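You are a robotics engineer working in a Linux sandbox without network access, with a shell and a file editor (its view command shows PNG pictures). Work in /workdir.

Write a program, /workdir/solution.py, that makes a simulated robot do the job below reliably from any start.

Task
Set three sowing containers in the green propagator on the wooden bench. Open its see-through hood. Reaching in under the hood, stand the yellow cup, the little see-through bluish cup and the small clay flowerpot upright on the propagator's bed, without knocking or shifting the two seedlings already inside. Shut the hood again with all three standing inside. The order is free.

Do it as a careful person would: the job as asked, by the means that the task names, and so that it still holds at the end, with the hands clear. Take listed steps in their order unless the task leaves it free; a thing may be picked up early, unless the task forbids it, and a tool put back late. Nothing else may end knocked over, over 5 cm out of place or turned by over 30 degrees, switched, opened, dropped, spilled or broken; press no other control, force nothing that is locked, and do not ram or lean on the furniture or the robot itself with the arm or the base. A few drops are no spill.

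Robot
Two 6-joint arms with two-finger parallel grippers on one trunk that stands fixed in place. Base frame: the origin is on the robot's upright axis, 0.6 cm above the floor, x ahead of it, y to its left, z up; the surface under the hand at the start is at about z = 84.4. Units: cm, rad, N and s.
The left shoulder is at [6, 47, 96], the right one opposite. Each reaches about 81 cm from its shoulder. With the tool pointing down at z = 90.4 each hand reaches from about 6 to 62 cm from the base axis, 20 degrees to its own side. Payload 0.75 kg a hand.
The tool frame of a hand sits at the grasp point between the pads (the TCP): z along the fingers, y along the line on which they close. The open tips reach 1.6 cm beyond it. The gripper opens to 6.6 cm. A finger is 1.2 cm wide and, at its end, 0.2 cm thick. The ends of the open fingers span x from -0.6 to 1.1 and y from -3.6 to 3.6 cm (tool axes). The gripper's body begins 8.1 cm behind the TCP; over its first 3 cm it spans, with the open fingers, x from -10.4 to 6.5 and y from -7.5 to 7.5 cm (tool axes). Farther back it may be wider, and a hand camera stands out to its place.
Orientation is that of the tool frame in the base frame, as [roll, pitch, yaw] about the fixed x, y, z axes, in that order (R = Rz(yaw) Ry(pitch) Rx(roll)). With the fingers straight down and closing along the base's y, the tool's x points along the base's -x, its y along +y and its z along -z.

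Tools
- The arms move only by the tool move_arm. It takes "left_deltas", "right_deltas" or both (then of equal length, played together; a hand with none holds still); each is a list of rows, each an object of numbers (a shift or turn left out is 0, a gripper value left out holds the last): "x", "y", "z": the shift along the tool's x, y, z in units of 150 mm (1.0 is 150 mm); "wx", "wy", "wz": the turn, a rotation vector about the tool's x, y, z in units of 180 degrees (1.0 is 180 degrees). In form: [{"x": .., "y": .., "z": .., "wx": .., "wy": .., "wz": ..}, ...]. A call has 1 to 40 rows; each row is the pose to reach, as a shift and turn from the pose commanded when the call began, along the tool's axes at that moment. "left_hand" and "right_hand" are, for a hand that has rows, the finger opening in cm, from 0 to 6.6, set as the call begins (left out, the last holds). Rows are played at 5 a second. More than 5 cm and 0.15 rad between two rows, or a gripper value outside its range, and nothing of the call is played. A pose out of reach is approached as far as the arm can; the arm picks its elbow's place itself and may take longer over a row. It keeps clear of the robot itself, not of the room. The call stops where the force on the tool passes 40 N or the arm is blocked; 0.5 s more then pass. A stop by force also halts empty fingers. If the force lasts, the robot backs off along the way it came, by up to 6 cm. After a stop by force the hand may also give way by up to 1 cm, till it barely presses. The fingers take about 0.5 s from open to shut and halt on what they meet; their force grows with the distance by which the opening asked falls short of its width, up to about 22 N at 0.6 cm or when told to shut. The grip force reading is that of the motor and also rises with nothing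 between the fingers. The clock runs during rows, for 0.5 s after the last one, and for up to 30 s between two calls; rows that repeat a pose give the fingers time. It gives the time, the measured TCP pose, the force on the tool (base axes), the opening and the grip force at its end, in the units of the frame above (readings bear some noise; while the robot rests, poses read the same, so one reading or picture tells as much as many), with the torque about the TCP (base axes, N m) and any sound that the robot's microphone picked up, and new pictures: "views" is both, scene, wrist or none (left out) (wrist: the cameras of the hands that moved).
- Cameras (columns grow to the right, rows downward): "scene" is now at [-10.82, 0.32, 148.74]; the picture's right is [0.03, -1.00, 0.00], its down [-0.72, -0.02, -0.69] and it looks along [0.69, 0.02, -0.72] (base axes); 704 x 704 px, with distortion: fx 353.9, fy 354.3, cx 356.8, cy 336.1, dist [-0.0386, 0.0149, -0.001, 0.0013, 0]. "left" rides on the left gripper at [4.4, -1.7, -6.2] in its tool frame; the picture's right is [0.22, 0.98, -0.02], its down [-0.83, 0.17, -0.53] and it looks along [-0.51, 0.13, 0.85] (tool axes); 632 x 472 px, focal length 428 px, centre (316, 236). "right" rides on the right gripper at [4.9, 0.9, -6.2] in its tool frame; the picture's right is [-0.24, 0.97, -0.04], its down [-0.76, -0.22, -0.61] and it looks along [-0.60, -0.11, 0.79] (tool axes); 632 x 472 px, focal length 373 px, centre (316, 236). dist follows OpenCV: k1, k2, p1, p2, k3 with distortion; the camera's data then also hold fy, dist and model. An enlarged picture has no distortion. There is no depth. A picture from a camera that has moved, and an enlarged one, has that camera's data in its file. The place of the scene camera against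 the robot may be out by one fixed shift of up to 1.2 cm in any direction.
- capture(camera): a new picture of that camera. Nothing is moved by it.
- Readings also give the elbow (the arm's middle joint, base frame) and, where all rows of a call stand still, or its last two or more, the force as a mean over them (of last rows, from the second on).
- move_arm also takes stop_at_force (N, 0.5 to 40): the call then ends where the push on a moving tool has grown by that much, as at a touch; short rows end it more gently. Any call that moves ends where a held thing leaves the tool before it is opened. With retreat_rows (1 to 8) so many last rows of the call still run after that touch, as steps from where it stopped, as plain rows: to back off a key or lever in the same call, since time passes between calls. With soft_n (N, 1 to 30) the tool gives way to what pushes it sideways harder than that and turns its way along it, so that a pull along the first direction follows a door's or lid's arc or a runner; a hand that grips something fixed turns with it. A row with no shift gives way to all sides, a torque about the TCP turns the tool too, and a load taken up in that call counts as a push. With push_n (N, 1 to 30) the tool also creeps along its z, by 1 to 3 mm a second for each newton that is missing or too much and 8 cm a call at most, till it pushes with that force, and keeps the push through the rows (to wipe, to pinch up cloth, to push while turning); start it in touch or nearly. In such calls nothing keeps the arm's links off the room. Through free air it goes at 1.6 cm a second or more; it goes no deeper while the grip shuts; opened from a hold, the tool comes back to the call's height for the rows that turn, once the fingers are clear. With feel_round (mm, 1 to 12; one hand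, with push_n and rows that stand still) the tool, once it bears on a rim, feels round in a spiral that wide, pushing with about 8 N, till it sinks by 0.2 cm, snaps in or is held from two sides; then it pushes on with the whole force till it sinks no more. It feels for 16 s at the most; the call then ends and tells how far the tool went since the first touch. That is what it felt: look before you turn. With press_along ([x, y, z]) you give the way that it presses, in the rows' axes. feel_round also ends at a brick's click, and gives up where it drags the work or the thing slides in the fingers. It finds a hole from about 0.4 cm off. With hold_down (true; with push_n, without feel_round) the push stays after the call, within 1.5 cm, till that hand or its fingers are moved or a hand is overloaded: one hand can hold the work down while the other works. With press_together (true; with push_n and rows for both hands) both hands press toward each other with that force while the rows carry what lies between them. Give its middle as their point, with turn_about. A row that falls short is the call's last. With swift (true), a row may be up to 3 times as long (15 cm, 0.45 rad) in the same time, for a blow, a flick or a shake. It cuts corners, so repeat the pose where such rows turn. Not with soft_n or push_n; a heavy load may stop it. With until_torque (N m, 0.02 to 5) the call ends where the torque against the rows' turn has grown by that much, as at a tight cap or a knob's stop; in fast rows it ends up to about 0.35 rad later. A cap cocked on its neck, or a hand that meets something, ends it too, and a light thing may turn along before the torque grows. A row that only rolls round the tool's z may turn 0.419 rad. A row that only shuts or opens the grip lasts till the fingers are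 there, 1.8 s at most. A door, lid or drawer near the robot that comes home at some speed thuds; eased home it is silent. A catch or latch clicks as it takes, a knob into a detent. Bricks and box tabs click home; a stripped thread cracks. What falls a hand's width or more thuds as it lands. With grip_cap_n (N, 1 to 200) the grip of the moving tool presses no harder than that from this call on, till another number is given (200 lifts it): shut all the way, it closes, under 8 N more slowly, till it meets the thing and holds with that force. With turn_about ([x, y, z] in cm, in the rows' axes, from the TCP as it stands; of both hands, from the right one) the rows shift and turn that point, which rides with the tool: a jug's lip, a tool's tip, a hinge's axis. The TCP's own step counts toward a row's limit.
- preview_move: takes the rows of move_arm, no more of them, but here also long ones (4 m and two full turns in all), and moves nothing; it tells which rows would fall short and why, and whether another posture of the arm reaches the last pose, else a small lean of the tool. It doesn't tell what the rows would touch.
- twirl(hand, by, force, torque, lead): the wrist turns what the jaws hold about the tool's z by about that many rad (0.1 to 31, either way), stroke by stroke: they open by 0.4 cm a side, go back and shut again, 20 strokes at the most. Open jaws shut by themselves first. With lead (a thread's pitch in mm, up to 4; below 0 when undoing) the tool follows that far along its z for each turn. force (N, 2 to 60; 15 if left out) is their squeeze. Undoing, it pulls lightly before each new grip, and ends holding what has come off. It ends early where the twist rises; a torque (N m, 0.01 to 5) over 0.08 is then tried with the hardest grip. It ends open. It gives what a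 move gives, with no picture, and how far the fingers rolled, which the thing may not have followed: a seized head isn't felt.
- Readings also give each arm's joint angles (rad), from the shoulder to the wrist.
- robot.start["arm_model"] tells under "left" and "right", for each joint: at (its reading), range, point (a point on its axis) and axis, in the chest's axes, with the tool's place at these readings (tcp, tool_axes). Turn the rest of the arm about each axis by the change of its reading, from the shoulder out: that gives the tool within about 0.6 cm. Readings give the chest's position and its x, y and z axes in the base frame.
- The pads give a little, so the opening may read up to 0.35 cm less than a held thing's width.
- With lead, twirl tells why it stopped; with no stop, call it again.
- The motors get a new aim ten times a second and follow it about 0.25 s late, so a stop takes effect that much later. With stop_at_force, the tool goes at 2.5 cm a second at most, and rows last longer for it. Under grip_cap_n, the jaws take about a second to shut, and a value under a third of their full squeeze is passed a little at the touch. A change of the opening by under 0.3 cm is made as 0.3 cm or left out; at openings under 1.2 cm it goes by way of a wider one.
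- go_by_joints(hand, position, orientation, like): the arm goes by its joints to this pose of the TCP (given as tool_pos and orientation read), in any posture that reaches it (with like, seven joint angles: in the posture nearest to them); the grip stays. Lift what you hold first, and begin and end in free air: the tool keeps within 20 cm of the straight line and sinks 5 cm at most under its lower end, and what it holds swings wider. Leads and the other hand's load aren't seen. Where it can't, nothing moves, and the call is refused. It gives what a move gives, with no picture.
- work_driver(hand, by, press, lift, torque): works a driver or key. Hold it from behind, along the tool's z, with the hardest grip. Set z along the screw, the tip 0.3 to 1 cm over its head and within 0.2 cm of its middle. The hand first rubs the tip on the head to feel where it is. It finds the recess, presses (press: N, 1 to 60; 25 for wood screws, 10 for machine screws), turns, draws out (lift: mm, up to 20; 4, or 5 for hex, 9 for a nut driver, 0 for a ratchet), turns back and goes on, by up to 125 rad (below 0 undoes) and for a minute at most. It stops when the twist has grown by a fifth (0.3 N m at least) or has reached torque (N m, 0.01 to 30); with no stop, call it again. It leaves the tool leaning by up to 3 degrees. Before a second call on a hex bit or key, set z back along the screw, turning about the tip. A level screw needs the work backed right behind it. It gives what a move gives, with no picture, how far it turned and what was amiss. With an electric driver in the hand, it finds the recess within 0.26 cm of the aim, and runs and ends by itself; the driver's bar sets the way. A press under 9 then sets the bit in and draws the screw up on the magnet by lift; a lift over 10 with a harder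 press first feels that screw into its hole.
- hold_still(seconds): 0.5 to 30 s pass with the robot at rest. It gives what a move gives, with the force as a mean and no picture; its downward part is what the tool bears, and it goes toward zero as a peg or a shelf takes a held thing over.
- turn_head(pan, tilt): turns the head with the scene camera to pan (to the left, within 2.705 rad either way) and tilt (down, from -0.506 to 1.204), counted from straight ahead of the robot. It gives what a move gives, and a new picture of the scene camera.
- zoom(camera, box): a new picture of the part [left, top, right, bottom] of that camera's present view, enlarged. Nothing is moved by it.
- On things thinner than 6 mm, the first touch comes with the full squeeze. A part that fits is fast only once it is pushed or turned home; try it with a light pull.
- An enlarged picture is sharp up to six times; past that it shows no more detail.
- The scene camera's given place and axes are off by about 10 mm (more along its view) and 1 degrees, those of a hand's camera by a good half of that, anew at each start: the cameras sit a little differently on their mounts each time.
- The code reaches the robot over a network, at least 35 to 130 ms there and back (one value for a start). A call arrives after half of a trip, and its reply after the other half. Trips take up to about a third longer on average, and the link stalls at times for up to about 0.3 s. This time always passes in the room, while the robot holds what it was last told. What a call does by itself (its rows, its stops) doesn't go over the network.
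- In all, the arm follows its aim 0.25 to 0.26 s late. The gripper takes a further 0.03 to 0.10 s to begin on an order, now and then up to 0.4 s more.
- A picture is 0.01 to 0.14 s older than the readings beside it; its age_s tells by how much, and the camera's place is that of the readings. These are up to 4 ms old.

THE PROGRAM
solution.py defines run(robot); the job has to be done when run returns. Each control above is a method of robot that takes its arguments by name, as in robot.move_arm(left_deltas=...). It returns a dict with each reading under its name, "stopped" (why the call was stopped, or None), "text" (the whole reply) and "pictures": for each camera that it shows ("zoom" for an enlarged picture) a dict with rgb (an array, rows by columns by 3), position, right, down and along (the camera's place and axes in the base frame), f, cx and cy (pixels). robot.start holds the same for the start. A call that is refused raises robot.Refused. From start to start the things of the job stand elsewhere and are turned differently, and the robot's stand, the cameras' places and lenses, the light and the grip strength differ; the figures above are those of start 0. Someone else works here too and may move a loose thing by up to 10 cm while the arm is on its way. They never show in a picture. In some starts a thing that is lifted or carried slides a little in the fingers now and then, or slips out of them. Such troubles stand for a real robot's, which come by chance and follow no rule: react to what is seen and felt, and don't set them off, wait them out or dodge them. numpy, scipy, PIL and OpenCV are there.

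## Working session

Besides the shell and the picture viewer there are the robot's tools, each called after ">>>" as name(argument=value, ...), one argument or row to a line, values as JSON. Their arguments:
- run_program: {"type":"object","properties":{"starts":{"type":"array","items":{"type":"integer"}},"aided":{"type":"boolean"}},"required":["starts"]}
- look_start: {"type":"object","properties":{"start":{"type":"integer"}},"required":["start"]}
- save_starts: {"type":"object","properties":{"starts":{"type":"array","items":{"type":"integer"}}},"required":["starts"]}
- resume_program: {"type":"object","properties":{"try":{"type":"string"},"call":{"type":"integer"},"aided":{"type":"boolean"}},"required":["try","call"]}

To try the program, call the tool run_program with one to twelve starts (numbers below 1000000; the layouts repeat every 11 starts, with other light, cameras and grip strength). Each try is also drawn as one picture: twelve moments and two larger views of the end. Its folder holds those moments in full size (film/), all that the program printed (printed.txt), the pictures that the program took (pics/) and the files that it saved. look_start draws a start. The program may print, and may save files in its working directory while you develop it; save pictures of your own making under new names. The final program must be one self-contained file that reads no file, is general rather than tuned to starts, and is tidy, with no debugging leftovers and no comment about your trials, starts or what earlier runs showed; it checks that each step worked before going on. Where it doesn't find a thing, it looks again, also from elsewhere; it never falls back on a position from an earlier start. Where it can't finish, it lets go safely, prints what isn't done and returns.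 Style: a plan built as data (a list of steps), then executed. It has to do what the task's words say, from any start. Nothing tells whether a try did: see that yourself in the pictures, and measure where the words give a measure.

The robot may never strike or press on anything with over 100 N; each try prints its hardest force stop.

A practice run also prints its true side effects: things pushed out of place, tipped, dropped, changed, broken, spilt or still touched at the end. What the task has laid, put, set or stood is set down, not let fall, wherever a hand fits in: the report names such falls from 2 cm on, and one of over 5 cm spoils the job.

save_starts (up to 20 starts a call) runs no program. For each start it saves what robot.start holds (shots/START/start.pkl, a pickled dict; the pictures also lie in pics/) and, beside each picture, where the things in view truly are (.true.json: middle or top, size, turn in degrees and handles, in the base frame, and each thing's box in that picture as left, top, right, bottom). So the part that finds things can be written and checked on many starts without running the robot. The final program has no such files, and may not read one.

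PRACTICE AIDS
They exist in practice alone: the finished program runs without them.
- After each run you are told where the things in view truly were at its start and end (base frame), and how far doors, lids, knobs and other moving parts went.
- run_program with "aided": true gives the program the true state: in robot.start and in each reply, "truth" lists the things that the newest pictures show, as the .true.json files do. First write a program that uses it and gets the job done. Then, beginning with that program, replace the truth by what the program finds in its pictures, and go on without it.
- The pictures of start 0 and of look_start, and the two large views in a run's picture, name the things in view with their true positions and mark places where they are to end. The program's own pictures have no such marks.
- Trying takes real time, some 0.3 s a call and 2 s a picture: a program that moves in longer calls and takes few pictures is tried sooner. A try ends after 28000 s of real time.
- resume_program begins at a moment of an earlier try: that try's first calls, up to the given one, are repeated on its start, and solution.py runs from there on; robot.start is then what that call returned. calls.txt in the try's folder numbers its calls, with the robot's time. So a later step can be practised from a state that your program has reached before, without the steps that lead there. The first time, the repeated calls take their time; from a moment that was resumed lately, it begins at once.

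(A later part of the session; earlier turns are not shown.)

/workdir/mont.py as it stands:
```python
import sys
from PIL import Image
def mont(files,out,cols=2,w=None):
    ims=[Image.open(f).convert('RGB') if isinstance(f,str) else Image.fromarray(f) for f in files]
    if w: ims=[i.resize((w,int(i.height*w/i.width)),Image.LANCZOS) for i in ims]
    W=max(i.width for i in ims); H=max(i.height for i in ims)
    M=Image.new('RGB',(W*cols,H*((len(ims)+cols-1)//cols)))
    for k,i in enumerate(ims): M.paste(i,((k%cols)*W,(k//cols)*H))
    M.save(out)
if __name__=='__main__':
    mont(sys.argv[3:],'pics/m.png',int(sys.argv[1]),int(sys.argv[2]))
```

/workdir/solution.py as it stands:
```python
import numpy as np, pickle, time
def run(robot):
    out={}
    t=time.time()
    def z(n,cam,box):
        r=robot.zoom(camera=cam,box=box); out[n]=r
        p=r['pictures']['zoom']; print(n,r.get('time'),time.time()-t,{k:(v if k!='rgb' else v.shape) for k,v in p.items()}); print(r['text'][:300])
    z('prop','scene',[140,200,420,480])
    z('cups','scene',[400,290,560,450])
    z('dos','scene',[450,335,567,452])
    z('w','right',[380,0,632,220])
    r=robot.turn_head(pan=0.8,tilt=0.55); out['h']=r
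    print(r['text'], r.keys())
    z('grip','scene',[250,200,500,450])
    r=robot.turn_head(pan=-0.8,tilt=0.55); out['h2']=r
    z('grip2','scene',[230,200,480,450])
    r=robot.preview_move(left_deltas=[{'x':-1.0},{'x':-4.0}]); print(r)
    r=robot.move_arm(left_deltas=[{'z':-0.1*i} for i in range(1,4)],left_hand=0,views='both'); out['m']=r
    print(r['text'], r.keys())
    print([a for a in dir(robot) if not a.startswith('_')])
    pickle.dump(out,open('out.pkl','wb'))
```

View /workdir/pics/m.png

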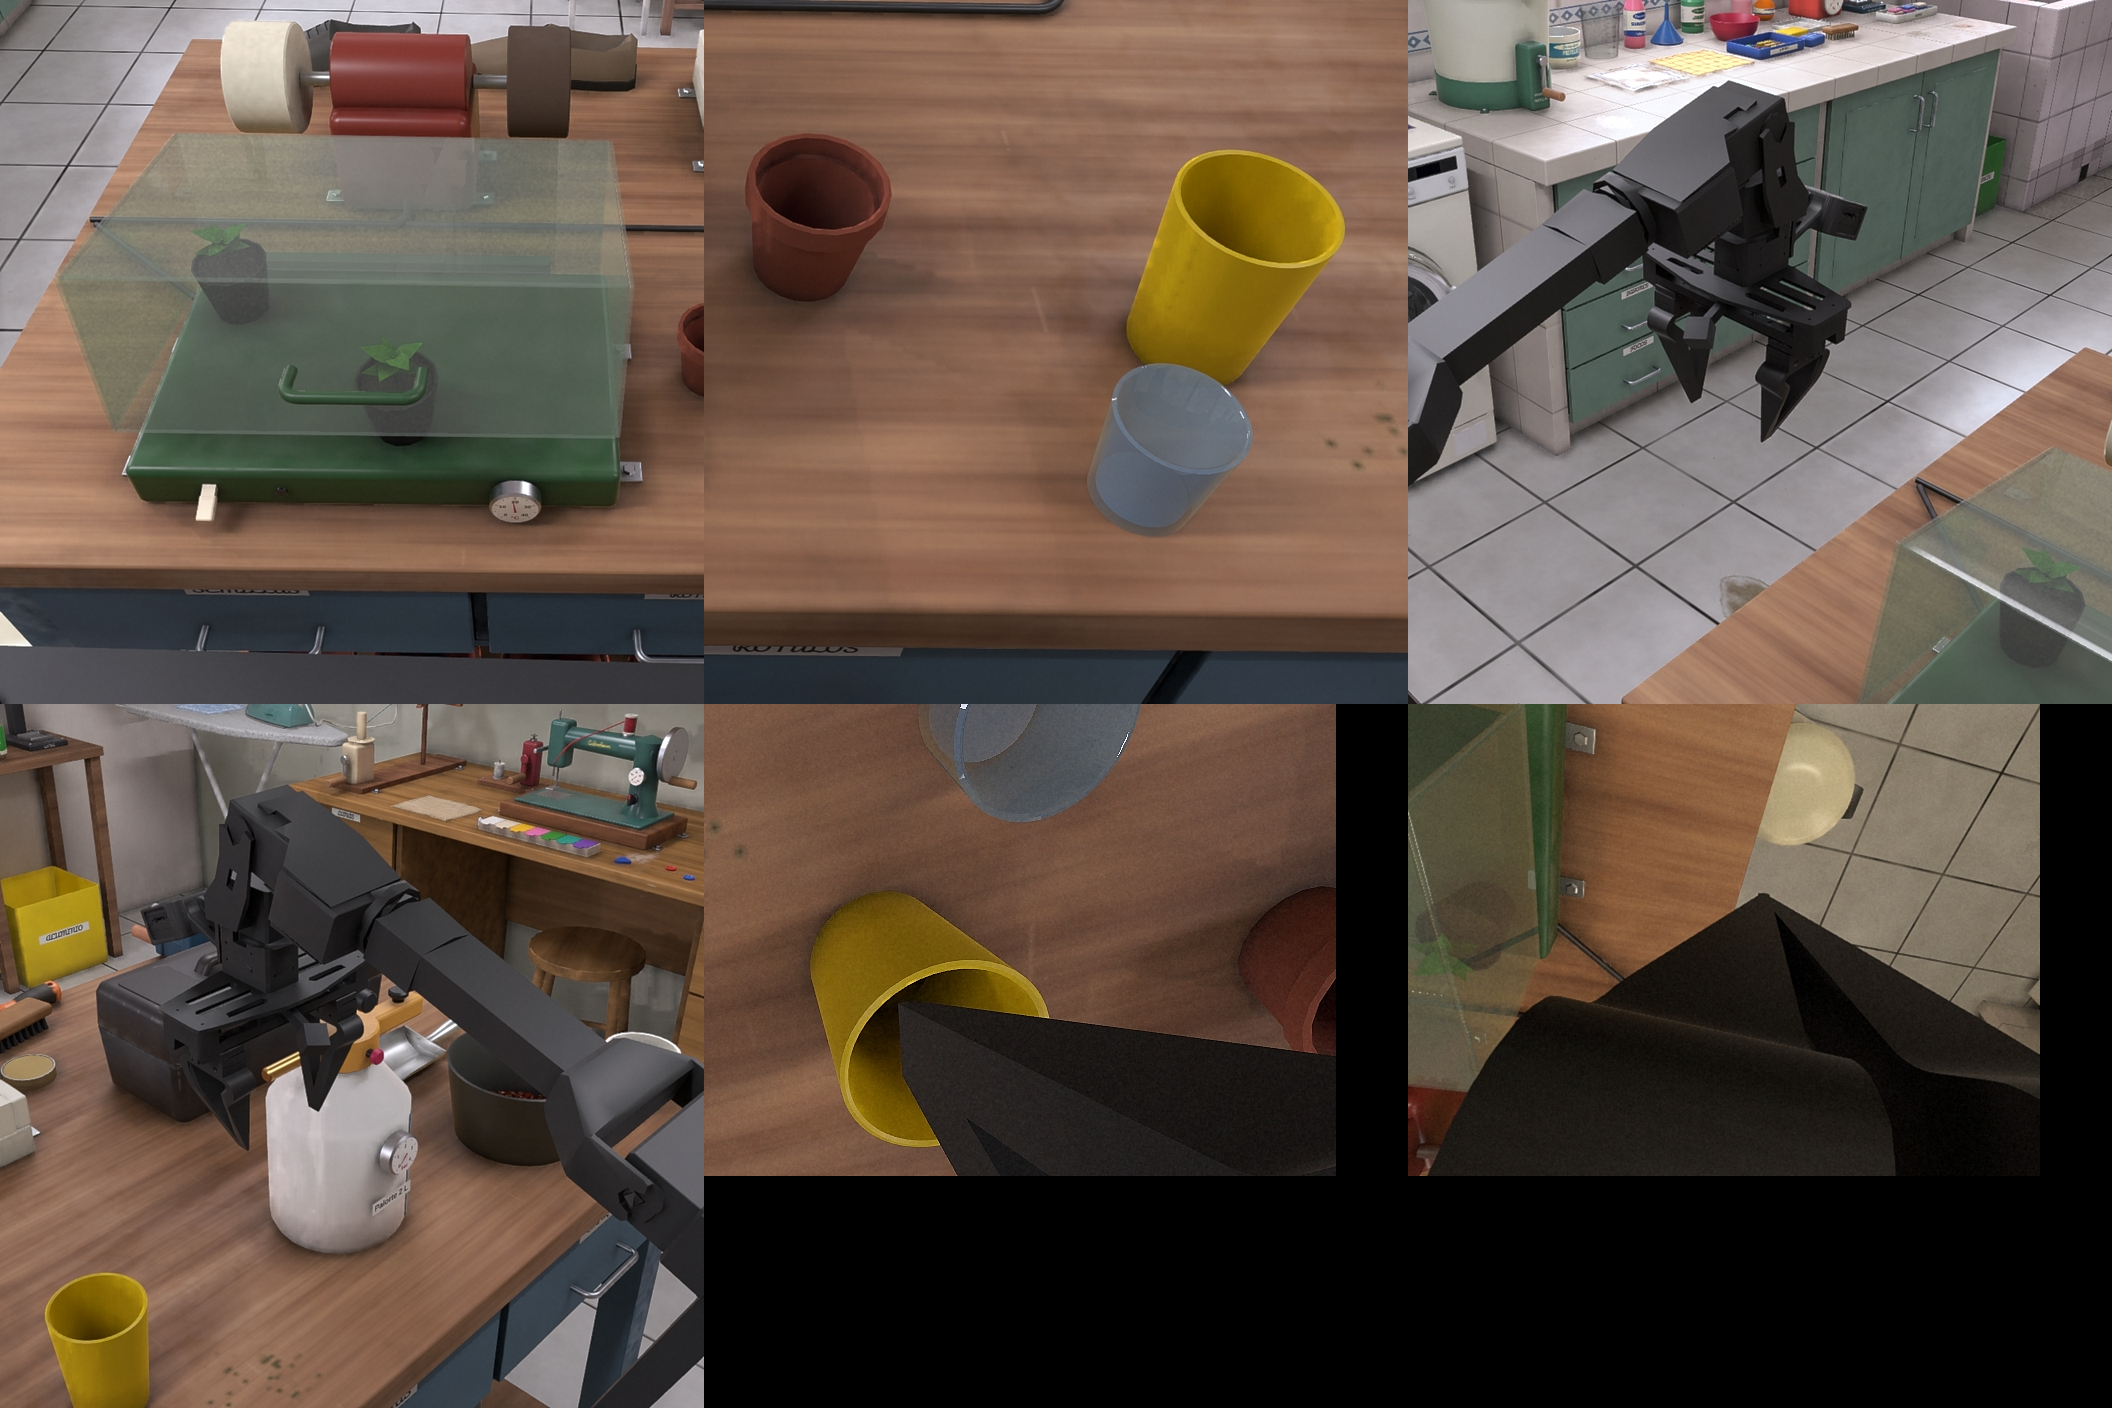

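```bash
mkdir -p /workdir/dev && cd /workdir && cat > dev/core0.py <<'E'
import numpy as np, cv2, pickle, time
from scipy.spatial.transform import Rotation
SIDE={'left':1,'right':-1}
UPPER,FORE,HAND,BEND=30.585,30.0,19.98,0.196
LIM=np.array([[-3.05,3.05],[-1.815,1.2217],[0.035,3.106],[-3.05,3.05],[-1.83,2.199],[-3.05,3.05]])
M=np.array([[0,0,1.],[0,1,0],[-1,0,0]])
def rx(a): c,s=np.cos(a),np.sin(a); return np.array([[1,0,0],[0,c,-s],[0,s,c]])
def ry(a): c,s=np.cos(a),np.sin(a); return np.array([[c,0,s],[0,1,0],[-s,0,c]])
def rz(a): c,s=np.cos(a),np.sin(a); return np.array([[c,-s,0],[s,c,0],[0,0,1]])
def shoulder(side): return np.array([6.,47.*SIDE[side],96.01])
def fk(side,q):
    A=rz(q[0]); e=shoulder(side)+A@ry(q[1]+BEND)@[0,0,UPPER]
    B=A@ry(q[1]+q[2]-np.pi/2); w=e+B[:,0]*FORE
    R=B@rx(q[3])@ry(q[4])@rx(q[5])@M
    return w+R[:,2]*HAND,R
def ik(side,p,R):
    w=np.array(p)-R[:,2]*HAND-shoulder(side); r=np.hypot(w[0],w[1]); d=np.hypot(r,w[2])
    if d>UPPER+FORE-0.01: return []
    q0=np.arctan2(w[1],w[0])
    a=np.arctan2(r,w[2])-np.arccos((UPPER**2+d*d-FORE**2)/(2*UPPER*d))
    q1=a-BEND; q2=np.arccos((d*d-UPPER**2-FORE**2)/(2*UPPER*FORE))+BEND
    W=(rz(q0)@ry(q1+q2-np.pi/2)).T@R@M.T
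    out=[]
    for s in (1,-1):
        q=np.array([q0,q1,q2,np.arctan2(s*W[1,0],-s*W[2,0]),s*np.arccos(np.clip(W[0,0],-1,1)),np.arctan2(s*W[0,1],s*W[0,2])])
        if np.all(q>LIM[:,0]) and np.all(q<LIM[:,1]): out.append(q)
    return out
def joints(r,side):
    q=np.array(r[side+'_joint angles'])[[0,1,3,4,5,6]]
    return q*[-SIDE[side],1,1,-SIDE[side],1,-SIDE[side]]
def seven(side,q):
    q=np.array(q)*[-SIDE[side],1,1,-SIDE[side],1,-SIDE[side]]
    return [float(v) for v in np.insert(q,2,0)]
def pose(r,side): return np.array(r[side+'_tool_pos']),Rotation.from_euler('xyz',r[side+'_orientation']).as_matrix()
DOWN=np.diag([-1.,1,-1])
def tool(heading,tilt,roll=0): return rz(heading)@ry(-tilt)@DOWN@rz(roll)
def rotvec(R): return Rotation.from_matrix(R).as_rotvec()
class Arm:
    def __init__(s,robot,side):
        s.robot,s.side=robot,side; s.r=robot.start; s.p,s.R=pose(s.r,side)
    def send(s,poses,width=None,**kw):
        while poses:
            part,poses=poses[:40],poses[40:]
            rows=[dict(zip(('x','y','z','wx','wy','wz'),map(float,np.r_[s.R.T@(p-s.p)/15,rotvec(s.R.T@R)/np.pi]))) for p,R in part]
            a={s.side+'_deltas':rows}
            if width is not None: a[s.side+'_hand']=width
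            k=dict(kw)
            if poses: k.pop('views',None)
            s.r=s.robot.move_arm(**a,**k); s.p,s.R=part[-1]
            if s.r['stopped']:
                print('STOP',s.r['stopped']); s.p,s.R=pose(s.r,s.side); break
        return s.r
    def line(s,p,R=None,step=2.5,hold=1,**kw):
        R=s.R if R is None else R; p=np.array(p,float)
        v=rotvec(s.R.T@R); n=int(max(1,np.ceil(np.linalg.norm(p-s.p)/step),np.ceil(np.linalg.norm(v)/0.1)))
        P=[(s.p+(p-s.p)*i/n,s.R@Rotation.from_rotvec(v*i/n).as_matrix()) for i in range(1,n+1)]
        return s.send(P+P[-1:]*hold,**kw)
    def jump(s,p,R,like=None):
        k={} if like is None else {'like':seven(s.side,like)}
        s.r=s.robot.go_by_joints(hand=s.side,position=[float(v) for v in p],orientation=[float(v) for v in Rotation.from_matrix(R).as_euler('xyz')],**k)
        s.p,s.R=np.array(p,float),R
        return s.r
    def rep(s,n=''):
        p,R=pose(s.r,s.side); q=joints(s.r,s.side); qs=ik(s.side,s.p,s.R)
        dq=min((q-k for k in qs),key=np.linalg.norm) if qs else q*0
        print(n,'t',s.r['time'],'cmd',s.p.round(1),'err',(p-s.p).round(2),'rot',np.degrees(rotvec(R@s.R.T)).round(1),'q',q.round(2),'dq',np.degrees(dq).round(2),'F',s.r[s.side+'_wrist_force'],'w',s.r[s.side+'_width'],s.r[s.side+'_grasp_force'])
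def project(c,P):
    d=np.asarray(P,float)-c['position']; z=d@c['along']; x=d@c['right']/z; y=d@c['down']/z
    if 'dist' in c:
        k1,k2,p1,p2,k3=c['dist']; r=x*x+y*y; g=1+k1*r+k2*r*r+k3*r**3
        x,y=x*g+2*p1*x*y+p2*(r+2*x*x),y*g+p1*(r+2*y*y)+2*p2*x*y
    return np.stack([c['cx']+c['f']*x,c['cy']+c.get('fy',c['f'])*y],-1)
def zoom_at(robot,cam,P,radius):
    u=project(cam,P); h=max(58,radius*cam['f']/((np.array(P)-cam['position'])@cam['along']))
    u=np.clip(u,h,704-h)
    return robot.zoom(camera='scene',box=[int(u[0]-h),int(u[1]-h),int(u[0]+h),int(u[1]+h)])['pictures']['zoom']
np.set_printoptions(suppress=True,linewidth=200)
E
cat > dev/e1.py <<'E'
def run(robot):
    out={}
    a=Arm(robot,'left')
    print(fk('left',joints(a.r,'left')),a.p)
    cam=robot.turn_head(pan=0.4,tilt=0.6)['pictures']['scene']
    out['cam']=cam
    out['prop']=zoom_at(robot,cam,[42,14,95],28)
    a.line([30,47,128]); a.rep('up')
    p=np.array([38,15,125.])
    v=p+[0,8,0]-cam['position']; v/=np.linalg.norm(v)
    z=np.cross(v,[0,0,1.]); z/=np.linalg.norm(z)
    R=np.c_[np.cross(v,z),v,z]
    for k,roll in enumerate([0,np.pi/2,-np.pi/2]):
        RR=R@rz(roll)
        print(ik('left',p,RR))
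        try:
            a.jump(p,RR); a.rep('jump')
        except robot.Refused as e: print(e); continue
        for w in (6.6,3.0,0):
            a.line(p,width=w,hold=4); a.rep('hold')
            out[k,w]=(a.r,zoom_at(robot,cam,p-8*z,14),zoom_at(robot,cam,p-3*z,6),robot.capture(camera='left')['pictures']['left'])
    a.jump([30,47,115],DOWN); a.rep('home')
    R=tool(0,0.6)
    a.line([35,47,105],R,width=4); a.rep()
    for d in ([0.3,0,0],)*4+([-0.3,0,0],)*5+([0,0.3,0],)*4+([0,-0.3,0],)*5+([0,0,0.3],)*5+([0,0,-0.3],)*5:
        a.line(a.p+d); a.rep(d)
    for x in (45,55,65,70,55,45):
        a.line([x,47,100],R); a.rep()
        a.line([x,47,95],R); a.rep()
        a.line([x,47,100],R); a.rep()
    a.r=robot.hold_still(seconds=3); a.rep('still')
    pickle.dump(out,open('out.pkl','wb'))
E
cat dev/core0.py dev/e1.py > solution.py
```

```text
(no output)
```

>>> run_program(
  starts=[0],
)

```text
start 0: the program ran to its end; ended at 90 s after 91 calls; force stops 0; side effects: none; picture: runs/003_start0/film.png
truly, at the start (base frame, cm): propagator hood middle [45.0, 14.3, 101.5], turned to 9.4 degrees (shut 0.0, open 48.0); dosing cup middle [32.2, -32.4, 87.7], turned 127.0 degrees; yellow drinking cup middle [42.2, -37.6, 89.9], turned -86.0 degrees; small clay flowerpot middle [47.0, -16.7, 87.9], turned -138.0 degrees; basil seedling middle [50.2, 29.9, 92.4], turned -53.0 degrees; mint seedling middle [36.1, 12.1, 92.4], turned 83.0 degrees; sprayer vent button middle [41.1, -70.2, 106.1], slid to -0.0 (shut 0.0, open 0.5); sprayer plunger middle [46.1, -70.1, 111.5], slid to -0.0 (shut 0.0, open 10.0); propagator switch middle [28.6, 28.0, 86.8], turned to -0.0 degrees (shut 0.0, open 40.0); pressure sprayer middle [45.4, -71.1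, 96.2], turned -89.0 degrees
truly, at the end (base frame, cm): propagator hood middle [45.0, 14.3, 101.5], turned to 9.4 degrees (shut 0.0, open 48.0); dosing cup middle [32.2, -32.4, 87.7], turned 127.0 degrees; yellow drinking cup middle [42.2, -37.6, 89.9], turned -86.0 degrees; small clay flowerpot middle [47.0, -16.7, 87.9], turned -138.0 degrees; basil seedling middle [50.2, 29.9, 92.4], turned -53.0 degrees; mint seedling middle [36.1, 12.1, 92.4], turned 83.0 degrees; propagator switch middle [28.6, 28.0, 86.8], turned to -0.0 degrees (shut 0.0, open 40.0); sprayer plunger middle [46.1, -70.1, 111.5], slid to -0.0 (shut 0.0, open 10.0); seed drawer middle [39.2, 26.2, 70.8], slid to 0.0 (shut 0.0, open 28.8); pressure sprayer middle [45.4, -71.1, 96.2], turned -89.0 degrees; polisher buff wheel middle [79.3, 32.4, 98.0], turned to -0.0 degrees (shut 0.0, open 360.0)
truly, parts that move: propagator hood turns from 0 (shut) to 48 (open) degrees: 9.4 at the start, 9.4 to 9.4 on the way, 9.4 at the end; sprayer vent button slides from 0 (shut) to 5 (open) mm: -0 at the start, -0 to -0 on the way, -0 at the end; sprayer plunger slides from 0 (shut) to 100 (open) mm: -0 at the start, -0 to -0 on the way, -0 at the end; propagator switch turns from 0 (shut) to 40 (open) degrees: -0 at the start, -0 to -0 on the way, -0 at the end; sprayer thumb button slides from 0 (shut) to 5 (open) mm: -0 at the start, -0 to -0 on the way, -0 at the end; seed drawer slides from 0 (shut) to 288 (open) mm: 0 at the start, 0 to 0 on the way, 0 at the end; polisher buff wheel turns from 0 (shut) to 360 (open) degrees: -0 at the start, -0 to -0 on the way, -0 at the end
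-0.    0.14  1.78 -0.    0.67  0.  ] dq [-0.11  2.27  0.79 -0.   -0.06  0.11] F [-1.2, -0.4, -9.3] w 4.0 0.1
 t 71.9 cmd [ 65.  47. 100.] err [-0.39 -0.11 -0.89] rot [ 0.1  1.2 -0.2] q [-0.    0.44  1.3   0.    0.83 -0.  ] dq [-0.11  0.12  1.18  0.11 -0.01 -0.  ] F [-20.6, 1.0, -5.0] w 4.0 0.1
 t 73.1 cmd [65. 47. 95.] err [-0.11 -0.18 -0.3 ] rot [ 0.1  0.7 -0.1] q [-0.    0.48  1.38  0.    0.69 -0.  ] dq [-0.17  0.21 -0.14  0.11  0.59 -0.  ] F [4.7, 0.1, 5.9] w 4.0 0.0
 t 74.3 cmd [ 65.  47. 100.] err [-0.35 -0.11 -3.27] rot [ 0.1  3.4 -0. ] q [-0.    0.48  1.3   0.    0.83 -0.  ] dq [-0.11  2.35  1.24  0.11 -0.13 -0.  ] F [-1.4, -0.5, -9.3] w 4.0 0.0
 t 75.5 cmd [ 70.  47. 100.] err [-0.31 -0.07 -1.12] rot [ 0.1  1.2 -0.2] q [-0.    0.64  0.96 -0.    0.96  0.  ] dq [-0.11  0.16  1.46 -0.   -0.34  0.11] F [-27.1, -0.5, -6.4] w 4.0 0.1
 t 76.7 cmd [70. 47. 95.] err [-0.23 -0.09 -0.32] rot [ 0.1  0.8 -0.2] q [-0.    0.66  1.07 -0.    0.83  0.  ] dq [-0.11  0.13  0.   -0.    0.58  0.17] F [5.9, -0.1, 6.5] w 4.0 0.1
 t 77.9 cmd [ 70.  47. 100.] err [-0.19 -0.06 -2.17] rot [ 0.1  2.2 -0.2] q [-0.    0.67  0.94 -0.    0.97  0.  ] dq [-0.11  1.48  0.83 -0.    0.06  0.17] F [-17.9, -0.3, -7.3] w 4.0 0.0
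 t 79.8 cmd [ 55.  47. 100.] err [-0.01 -0.01 -1.91] rot [-0.   2.5 -0.3] q [-0.    0.14  1.76 -0.    0.68  0.01] dq [-0.    2.1   0.11 -0.17  0.34  0.4 ] F [18.0, 0.7, 1.4] w 4.0 0.0
 t 81.0 cmd [55. 47. 95.] err [-0.2  -0.03 -0.09] rot [ 0.1  0.5 -0.2] q [-0.    0.16  1.86 -0.    0.53  0.01] dq [-0.   -0.08  0.04 -0.11  0.57  0.4 ] F [2.9, 0.3, 7.8] w 4.0 0.0
 t 82.2 cmd [ 55.  47. 100.] err [-0.26  0.04 -2.45] rot [ 0.1  2.9 -0.2] q [-0.    0.14  1.78 -0.    0.67  0.  ] dq [-0.    2.15  0.85 -0.   -0.06  0.17] F [-0.9, 1.1, -10.2] w 4.0 0.0
 t 83.8 cmd [ 45.  47. 100.] err [ 0.12  0.07 -1.08] rot [ 0.   1.9 -0.1] q [ 0.   -0.18  2.12 -0.    0.64  0.  ] dq [ 0.11  1.74 -0.32 -0.11  0.55  0.29] F [14.8, 0.5, 2.9] w 4.0 0.1
 t 85.0 cmd [45. 47. 95.] err [-0.01  0.03 -0.04] rot [ 0.1  0.3 -0. ] q [-0.   -0.14  2.23 -0.    0.45  0.  ] dq [-0.    0.12 -0.21 -0.    0.51  0.11] F [1.9, 2.1, 8.0] w 4.0 0.0
 t 86.2 cmd [ 45.  47. 100.] err [-0.21  0.03 -1.74] rot [0.2 2.4 0. ] q [-0.   -0.18  2.14  0.    0.62 -0.  ] dq [-0.    1.8   0.83  0.17 -0.14 -0.11] F [0.8, 0.4, -10.7] w 4.0 0.0
still t 89.7 cmd [ 45.  47. 100.] err [-0.18  0.02 -1.69] rot [0.2 2.4 0. ] q [-0.   -0.18  2.14  0.    0.62 -0.  ] dq [-0.    1.8   0.72  0.17 -0.14 -0.11] F [-1.3, -0.5, -9.9] w 4.0 0.0
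```

```bash
cd /workdir && head -52 runs/003_start0/printed.txt | sed 's/  */ /g; s/ q \[[^]]*\]//' | awk 'NR>3' | cut -c1-170; cat > dev/v1.py <<'E'
import sys; sys.path.insert(0,'dev'); sys.path.insert(0,'.')
from core0 import *
from mont import mont
o=pickle.load(open('runs/003_start0/out.pkl','rb'))
ims=[]
for k in (0,1,2):
  for w,j in ((3.0,1),(3.0,2)):
    if (k,w) not in o: continue
    r=o[k,w][0]; c=o[k,w][j]; p,R=pose(r,'left')
    im=(255*(c['rgb']/255.)**0.6).astype(np.uint8).copy()
    ax=0 if k==0 else 1
    for a in range(-12,13,1):
        for z in range(-24,4,1):
            u=project(c,p+R[:,ax]*a+R[:,2]*z)
            cv2.circle(im,tuple(int(v) for v in u),2 if a%5==0 and z%5==0 else 1,(255,0,0) if a==0 or z==0 else (0,255,255) if a%5==0 or z%5==0 else (255,255,0),-1)
    ims.append(im)
mont(ims[0::2]+ims[1::2],'pics/m.png',3)
E
python3 dev/v1.py
```

```text
up t 2.9 cmd [ 30. 47. 128.] err [-0.26 -0.02 -4.09] rot [0. 0. 0.] dq [-0. -0. 0. 0. 0. -0.] F [-10.2, -0.1, -16.6] w 6.61 0.1
[array([-0.49389485, -0.2542945 , 1.87654843, -1.63070723, 0.71037193, 1.18680415]), array([-0.49389485, -0.2542945 , 1.87654843, 1.51088542, -0.71037193, -1.9547885 ])]
jump t 5.5 cmd [ 38. 15. 125.] err [ 0.7 -0.3 -1.33] rot [ 0.9 1.3 -0.2] dq [0.22 1.56 0.08 0.21 0.32 0.01] F [14.4, -4.2, 5.3] w 6.61 0.1
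hold t 7.0 cmd [ 38. 15. 125.] err [ 0.71 -0.29 -1.32] rot [0.8 1.5 0. ] dq [0.22 1.56 0.08 0.16 0.21 0.01] F [15.0, -5.7, 4.7] w 6.61 0.0
hold t 9.3 cmd [ 38. 15. 125.] err [ 0.7 -0.3 -1.32] rot [0.8 1.5 0. ] dq [0.22 1.56 0.08 0.16 0.21 0.01] F [8.3, -1.6, 1.0] w 3.01 0.1
hold t 11.4 cmd [ 38. 15. 125.] err [ 0.71 -0.3 -1.29] rot [0.8 1.4 0. ] dq [0.22 1.56 0.08 0.04 0.21 0.18] F [10.6, -3.7, 3.4] w 0.0 17.6
[array([-0.49389485, -0.2542945 , 1.87654843, -1.63070723, 0.71037193, 2.75760048]), array([-0.49389485, -0.2542945 , 1.87654843, 1.51088542, -0.71037193, -0.38399218])]
jump t 13.6 cmd [ 38. 15. 125.] err [ 0.73 -0.32 -1.35] rot [0.8 1.6 0.1] dq [ 0.11 1.56 0.08 0.16 -0.08 -0.09] F [12.9, -5.5, 4.7] w 0.0 17.2
hold t 15.6 cmd [ 38. 15. 125.] err [ 0.71 -0.31 -1.31] rot [0.9 1.4 0.1] dq [ 0.11 1.45 0.08 0.16 -0.08 0.02] F [12.8, -3.9, 4.4] w 6.59 0.0
hold t 17.9 cmd [ 38. 15. 125.] err [ 0.71 -0.31 -1.29] rot [0.9 1.1 0.2] dq [ 0.11 1.45 0.08 0.04 -0.08 0.31] F [11.9, -6.8, 6.1] w 2.99 0.0
hold t 19.9 cmd [ 38. 15. 125.] err [ 0.7 -0.3 -1.27] rot [0.8 1.3 0.1] dq [ 0.11 1.45 0.08 -0.07 -0.08 0.31] F [12.9, -6.1, 4.8] w 0.0 17.2
[array([-0.49389485, -0.2542945 , 1.87654843, -1.63070723, 0.71037193, -0.38399218]), array([-0.49389485, -0.2542945 , 1.87654843, 1.51088542, -0.71037193, 2.75760048])]
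jump t 23.3 cmd [ 38. 15. 125.] err [ 0.68 -0.32 -1.3 ] rot [1. 1. 0.1] dq [-0.01 1.45 0.08 0.04 -0.08 0.52] F [7.5, -3.9, 0.3] w 0.0 18.3
hold t 25.3 cmd [ 38. 15. 125.] err [ 0.69 -0.31 -1.26] rot [0.9 1.1 0.2] dq [-0.01 1.45 0.2 -0.07 -0.08 0.4 ] F [11.5, -6.7, 5.5] w 6.61 0.0
hold t 27.4 cmd [ 38. 15. 125.] err [ 0.7 -0.3 -1.37] rot [0.9 1.7 0.1] dq [-0.01 1.45 0.2 0.44 -0.08 -0.52] F [9.8, -5.1, 2.1] w 3.01 0.1
hold t 29.4 cmd [ 38. 15. 125.] err [ 0.7 -0.3 -1.37] rot [0.9 1.7 0.1] dq [-0.01 1.45 0.2 0.44 -0.08 -0.52] F [9.9, -5.5, 2.5] w 0.0 17.0
home t 32.3 cmd [ 30. 47. 115.] err [ 0.28 -0.11 -0.88] rot [-0.3 1.9 -0.1] dq [-0. 1.27 0.68 -0.4 -0.04 0.11] F [-0.9, -1.4, -8.4] w 0.0 17.7
 t 34.5 cmd [ 35. 47. 105.] err [-0.02 0. -0.53] rot [ 0. 1.4 -0.1] dq [ 0.17 0.87 -0.01 -0.17 0.53 0.4 ] F [10.8, 2.1, 6.6] w 4.0 0.1
[0.3, 0, 0] t 35.5 cmd [ 35.3 47. 105. ] err [-0.2 0.01 -0.44] rot [-0. 1. -0.1] dq [ 0.11 0.24 0.37 -0.17 0.39 0.4 ] F [-0.5, -0.2, 2.0] w 4.0 0.0
[0.3, 0, 0] t 36.5 cmd [ 35.6 47. 105. ] err [-0.36 0.01 -0.52] rot [-0. 1. -0.1] dq [ 0.11 -0.11 0.76 -0.11 0.4 0.29] F [-8.6, 0.7, -2.5] w 4.0 0.0
[0.3, 0, 0] t 37.5 cmd [ 35.9 47. 105. ] err [-0.43 0.02 -0.67] rot [-0. 1.1 -0.1] dq [ 0.11 -0.11 0.92 -0.11 0.36 0.29] F [-10.5, 2.1, -6.0] w 4.0 0.0
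[0.3, 0, 0] t 38.5 cmd [ 36.2 47. 105. ] err [-0.44 0.01 -0.63] rot [-0. 1.1 -0.1] dq [ 0.11 -0.05 0.85 -0.11 0.48 0.29] F [-9.8, -0.3, -5.5] w 4.0 0.1
[-0.3, 0, 0] t 39.4 cmd [ 35.9 47. 105. ] err [-0.12 0.01 -0.62] rot [-0. 1.1 -0.1] dq [ 0.11 0.58 0.46 -0.11 0.13 0.29] F [-1.8, 0.7, -1.4] w 4.0 0.0
[-0.3, 0, 0] t 40.4 cmd [ 35.6 47. 105. ] err [ 0.18 0.02 -0.63] rot [-0. 1.1 -0.1] dq [ 0.11 1.21 0.07 -0.11 -0.11 0.29] F [8.9, 1.9, 1.3] w 4.0 0.0
[-0.3, 0, 0] t 41.4 cmd [ 35.3 47. 105. ] err [ 0.2 0. -0.51] rot [ 0. 1. -0.1] dq [ 0.11 1.16 -0.14 -0.11 0.04 0.29] F [12.2, 2.6, 2.9] w 4.0 0.1
[-0.3, 0, 0] t 42.4 cmd [ 35. 47. 105.] err [ 0.13 0.01 -0.43] rot [ 0. 1. -0.1] dq [ 0.11 0.99 -0.12 -0.11 0.13 0.17] F [11.8, 1.0, 3.6] w 4.0 0.0
[-0.3, 0, 0] t 43.4 cmd [ 34.7 47. 105. ] err [ 0.23 0. -0.42] rot [ 0. 1. -0.1] dq [-0. 1.11 -0.21 -0.11 0.15 0.17] F [11.7, 2.0, 4.5] w 4.0 0.0
[0, 0.3, 0] t 44.4 cmd [ 34.7 47.3 105. ] err [ 0.16 -0.11 -0.52] rot [ 0.1 1.1 -0.2] dq [-0.41 1.1 -0.09 0.2 0.15 -0.29] F [12.0, -1.1, 4.4] w 4.0 0.1
[0, 0.3, 0] t 45.4 cmd [ 34.7 47.6 105. ] err [ 0.16 -0.04 -0.53] rot [ 0.1 1.1 -0.2] dq [-0.2 1.09 -0.08 0.12 0.14 0.05] F [10.1, -2.0, 4.8] w 4.0 0.0
[0, 0.3, 0] t 46.3 cmd [ 34.7 47.9 105. ] err [ 0.15 -0.07 -0.52] rot [-0. 1.1 -0.2] dq [-0.15 1.06 -0.07 0.14 0.12 -0.01] F [9.1, -2.3, 4.4] w 4.0 0.0
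[0, 0.3, 0] t 47.3 cmd [ 34.7 48.2 105. ] err [ 0.14 -0.02 -0.52] rot [ 0.1 1.1 -0.3] dq [-0.04 1.02 -0.04 0.05 0.09 0.16] F [11.5, -1.1, 4.0] w 4.0 0.1
[0, -0.3, 0] t 48.3 cmd [ 34.7 47.9 105. ] err [ 0.14 0.17 -0.52] rot [-0. 1.1 -0.1] dq [ 0.54 1.06 -0.07 -0.37 0.12 0.79] F [11.1, 3.2, 4.9] w 4.0 0.0
[0, -0.3, 0] t 49.3 cmd [ 34.7 47.6 105. ] err [ 0.14 0.12 -0.53] rot [-0. 1.1 -0.2] dq [ 0.43 0.97 0.03 -0.34 0.14 0.79] F [12.2, 2.5, 5.2] w 4.0 0.1
[0, -0.3, 0] t 50.3 cmd [ 34.7 47.3 105. ] err [ 0.14 0.12 -0.53] rot [ 0.1 1.1 -0.2] dq [ 0.39 0.99 0.02 -0.26 0.15 0.62] F [9.2, 2.4, 4.1] w 4.0 0.1
[0, -0.3, 0] t 51.3 cmd [ 34.7 47. 105. ] err [ 0.13 0.11 -0.52] rot [-0. 1.1 -0.1] dq [ 0.4 1. 0.02 -0.29 0.15 0.69] F [9.6, 2.9, 4.6] w 4.0 0.1
[0, -0.3, 0] t 52.3 cmd [ 34.7 46.7 105. ] err [ 0.14 0.06 -0.5 ] rot [ 0.1 1.1 -0.2] dq [ 0.3 0.99 0.02 -0.2 0.15 0.46] F [9.1, 2.0, 2.9] w 4.0 0.0
[0, 0, 0.3] t 53.2 cmd [ 34.7 46.7 105.3] err [ 0.02 0.06 -0.89] rot [ 0.1 1.5 -0.2] dq [ 0.18 1.04 0.57 -0.2 -0.04 0.45] F [5.3, 1.8, -4.9] w 4.0 0.0
[0, 0, 0.3] t 54.2 cmd [ 34.7 46.7 105.6] err [-0.09 0.02 -1.14] rot [ 0.1 1.9 -0.2] dq [ 0.07 1.08 0.83 -0.13 -0.06 0.33] F [1.3, 2.5, -10.0] w 4.0 0.2
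[0, 0, 0.3] t 55.2 cmd [ 34.7 46.7 105.9] err [-0.12 0.03 -1.2 ] rot [ 0.1 1.9 -0.2] dq [ 0.07 1.12 0.87 -0.13 -0.02 0.32] F [1.1, 3.1, -9.6] w 4.0 0.1
[0, 0, 0.3] t 56.2 cmd [ 34.7 46.7 106.2] err [-0.12 0.03 -1.13] rot [ 0.1 1.9 -0.2] dq [ 0.07 1.09 0.8 -0.12 0.08 0.31] F [2.1, 2.2, -9.4] w 4.0 0.0
[0, 0, 0.3] t 57.2 cmd [ 34.7 46.7 106.5] err [-0.1 0.04 -1.09] rot [ 0.1 1.9 -0. ] dq [ 0.07 1.11 0.78 -0.12 0.07 0.3 ] F [1.4, 2.5, -10.3] w 4.0 0.0
[0, 0, -0.3] t 58.2 cmd [ 34.7 46.7 106.2] err [-0.01 0.04 -0.73] rot [ 0.1 1.6 -0.2] dq [ 0.07 1.09 0.11 -0.12 0.48 0.31] F [6.8, 2.7, 3.0] w 4.0 0.1
[0, 0, -0.3] t 59.2 cmd [ 34.7 46.7 105.9] err [ 0.1 0. -0.49] rot [ 0.1 1.3 -0.2] dq [ 0.01 1.06 -0.1 -0.01 0.38 0.26] F [8.6, 0.9, 7.5] w 4.0 0.0
[0, 0, -0.3] t 60.2 cmd [ 34.7 46.7 105.6] err [ 0.09 0.02 -0.49] rot [ 0.1 1.3 -0.3] dq [ 0.07 1.02 -0.2 -0.13 0.45 0.33] F [8.7, -2.7, 7.0] w 4.0 0.1
[0, 0, -0.3] t 61.2 cmd [ 34.7 46.7 105.3] err [ 0.12 0.03 -0.4 ] rot [ 0.1 1.1 -0.3] dq [ 0.07 0.98 -0.23 -0.14 0.47 0.45] F [8.6, -0.1, 6.9] w 4.0 0.2
[0, 0, -0.3] t 62.2 cmd [ 34.7 46.7 105. ] err [ 0.09 -0.05 -0.43] rot [ 0.1 1.1 -0.2] dq [-0.1 0.93 -0.21 0.08 0.32 -0.05] F [9.2, 2.5, 6.8] w 4.0 0.2
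 t 64.0 cmd [ 45. 47. 100.] err [-0.52 -0.05 -0.6 ] rot [ 0.1 1.3 -0.2] dq [-0. 0.02 0.72 -0. 0.66 0.17] F [-12.9, -0.8, -3.0] w 4.0 0.1
 t 65.2 cmd [45. 47. 95.] err [ 0.05 -0.05 -0.08] rot [ 0.1 0.4 -0.3] dq [-0. 0.29 -0.32 -0.11 0.51 0.4 ] F [1.6, 0.1, 7.7] w 4.0 0.1
 t 66.4 cmd [ 45. 47. 100.] err [-0.43 0.02 -1.71] rot [ 0.1 2.4 -0.1] dq [-0. 1.45 1.12 -0. -0.14 0.11] F [0.5, -1.1, -9.8] w 4.0 0.2
```

View /workdir/pics/m.png

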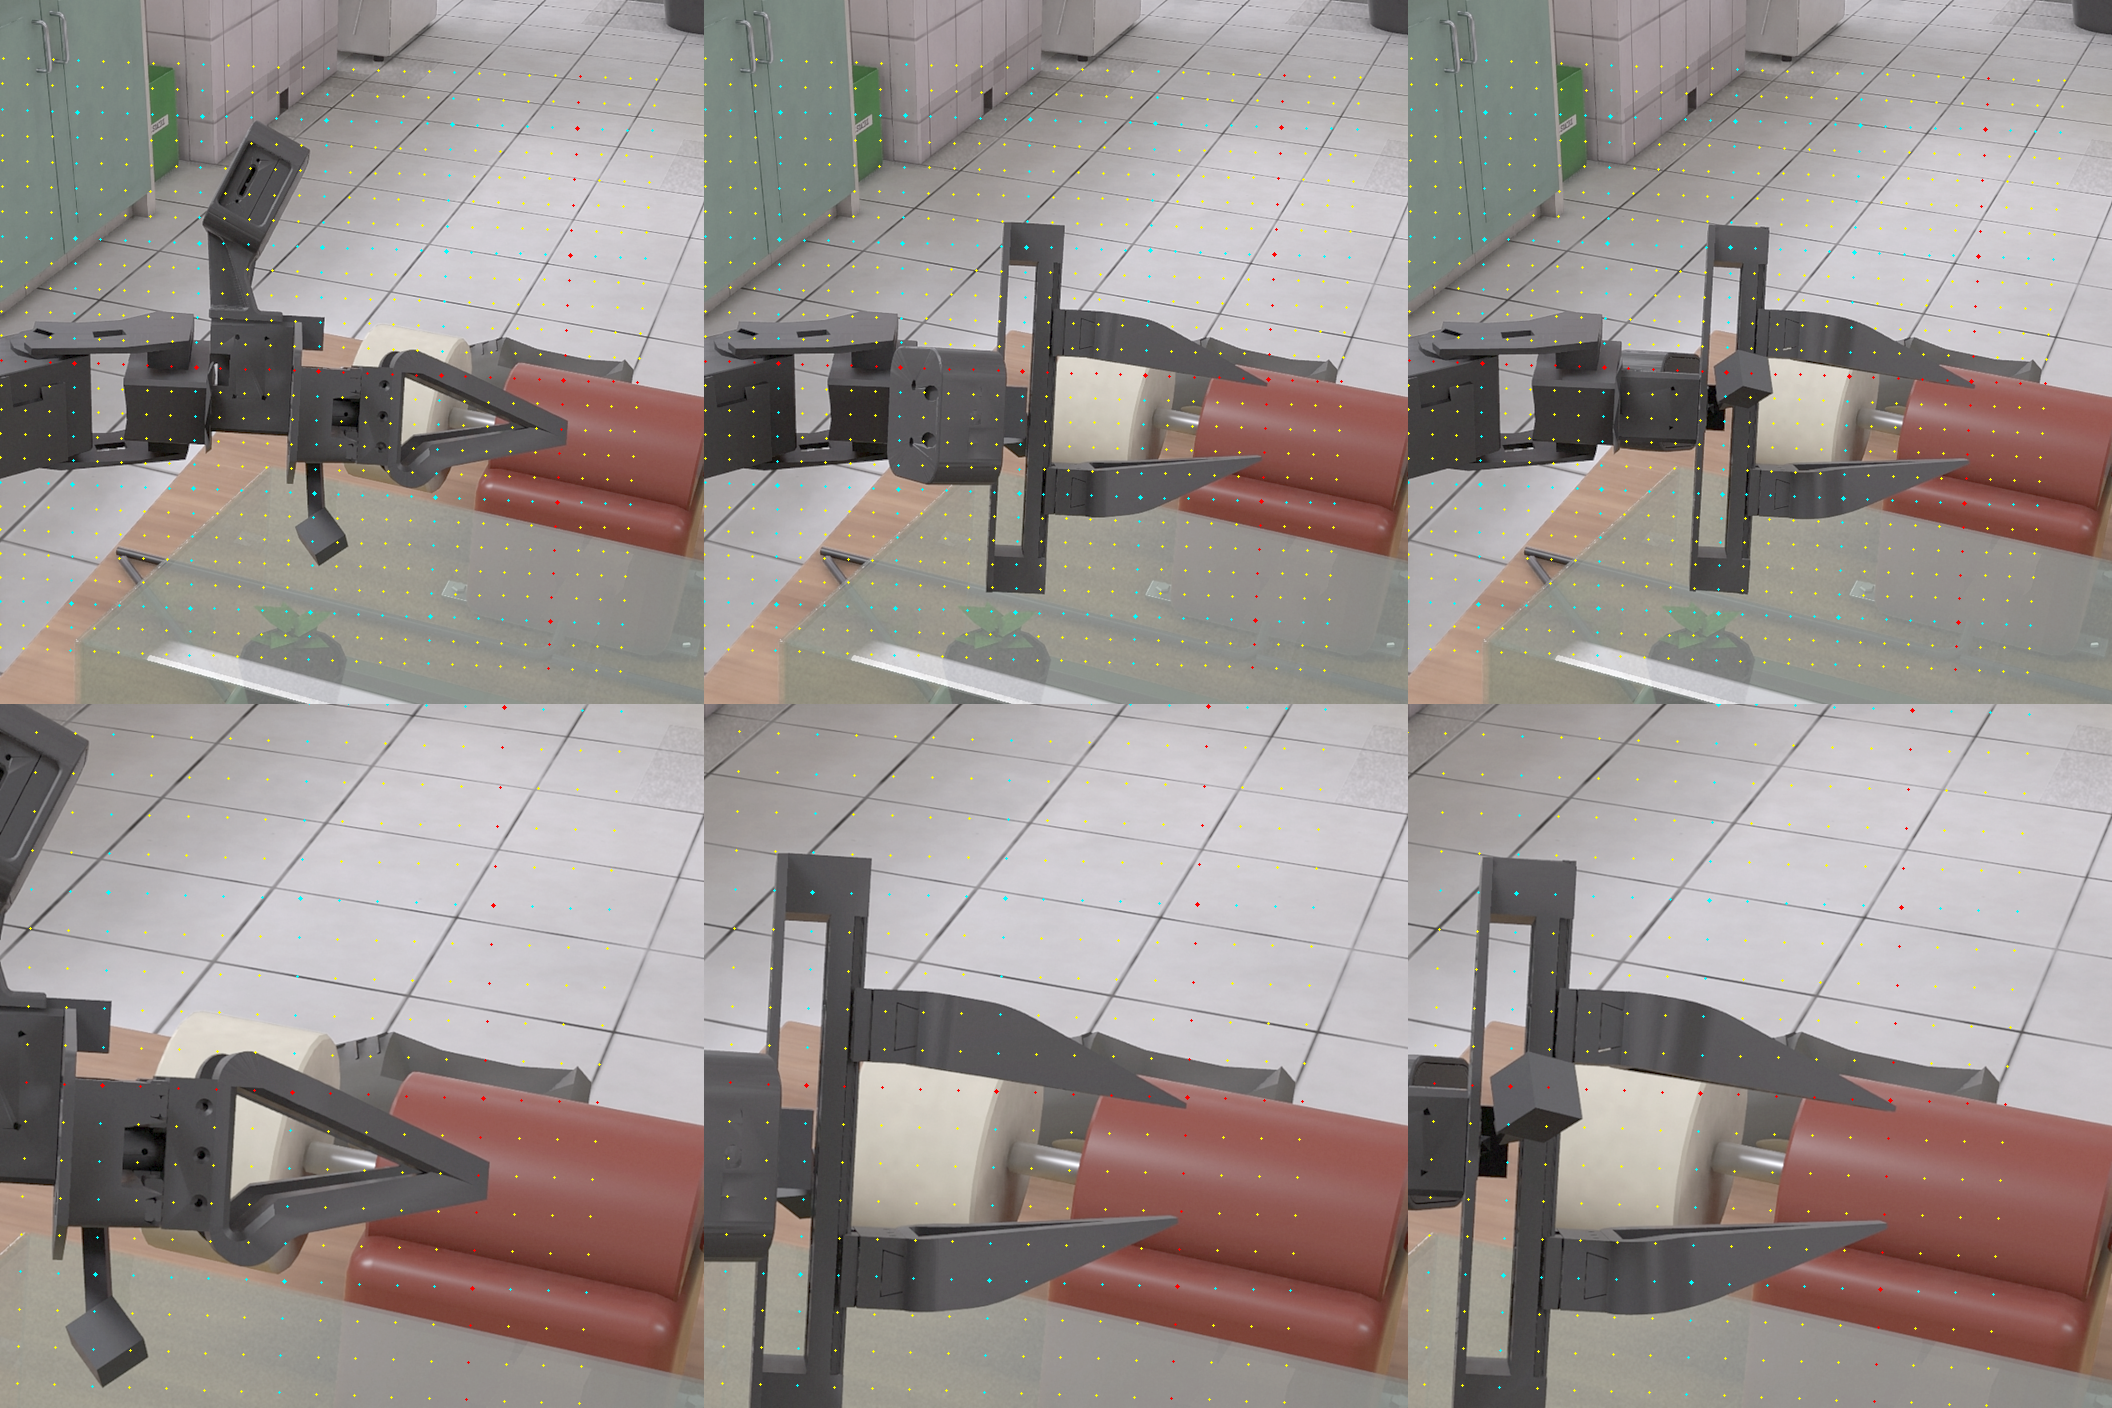

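```bash
cd /workdir && cat > dev/e2.py <<'E'
def run(robot):
    out={}
    T={t['name']:t for t in robot.start['truth']}
    for side in ('left','right'):
        a=Arm(robot,side); s=SIDE[side]
        q0=joints(a.r,side)
        q1=np.array([0,-1.0,2.0,0,1.9,0])
        q2=np.array([-s*1.4,-1.0,2.0,0,1.6,0])
        q3=np.array([-s*1.57,-1.4,2.85,0,0.6,0])
        path=[q for A,B in ((q0,q1),(q1,q2),(q2,q3)) for q in np.linspace(A,B,16)[1:]]
        a.send([fk(side,q) for q in path]); a.rep(side)
    def aim(P):
        d=np.array(P)-[-11,0,150]
        r=robot.turn_head(pan=float(np.arctan2(d[1],d[0]+9)),tilt=float(np.arctan2(-d[2],np.hypot(d[0],d[1]))))
        T.update({t['name']:t for t in r['truth']})
        return r['pictures']['scene']
    h=T['propagator hood']
    cam=aim(np.array(h['pivot'])+[-10,-25,0]); out['cam']=cam
    out['prop']=zoom_at(robot,cam,np.array(h['pivot'])+[-14,0,5],30)
    out['wide']=zoom_at(robot,cam,np.array(h['pivot'])+[-5,-45,0],45)
    for n in ('dosing cup','yellow drinking cup','small clay flowerpot'):
        out[n]=zoom_at(robot,cam,T[n]['centre'],8)
    out['T']=T
    pickle.dump(out,open('out.pkl','wb'))
E
cat dev/core0.py dev/e2.py > solution.py
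```

```text
(no output)
```

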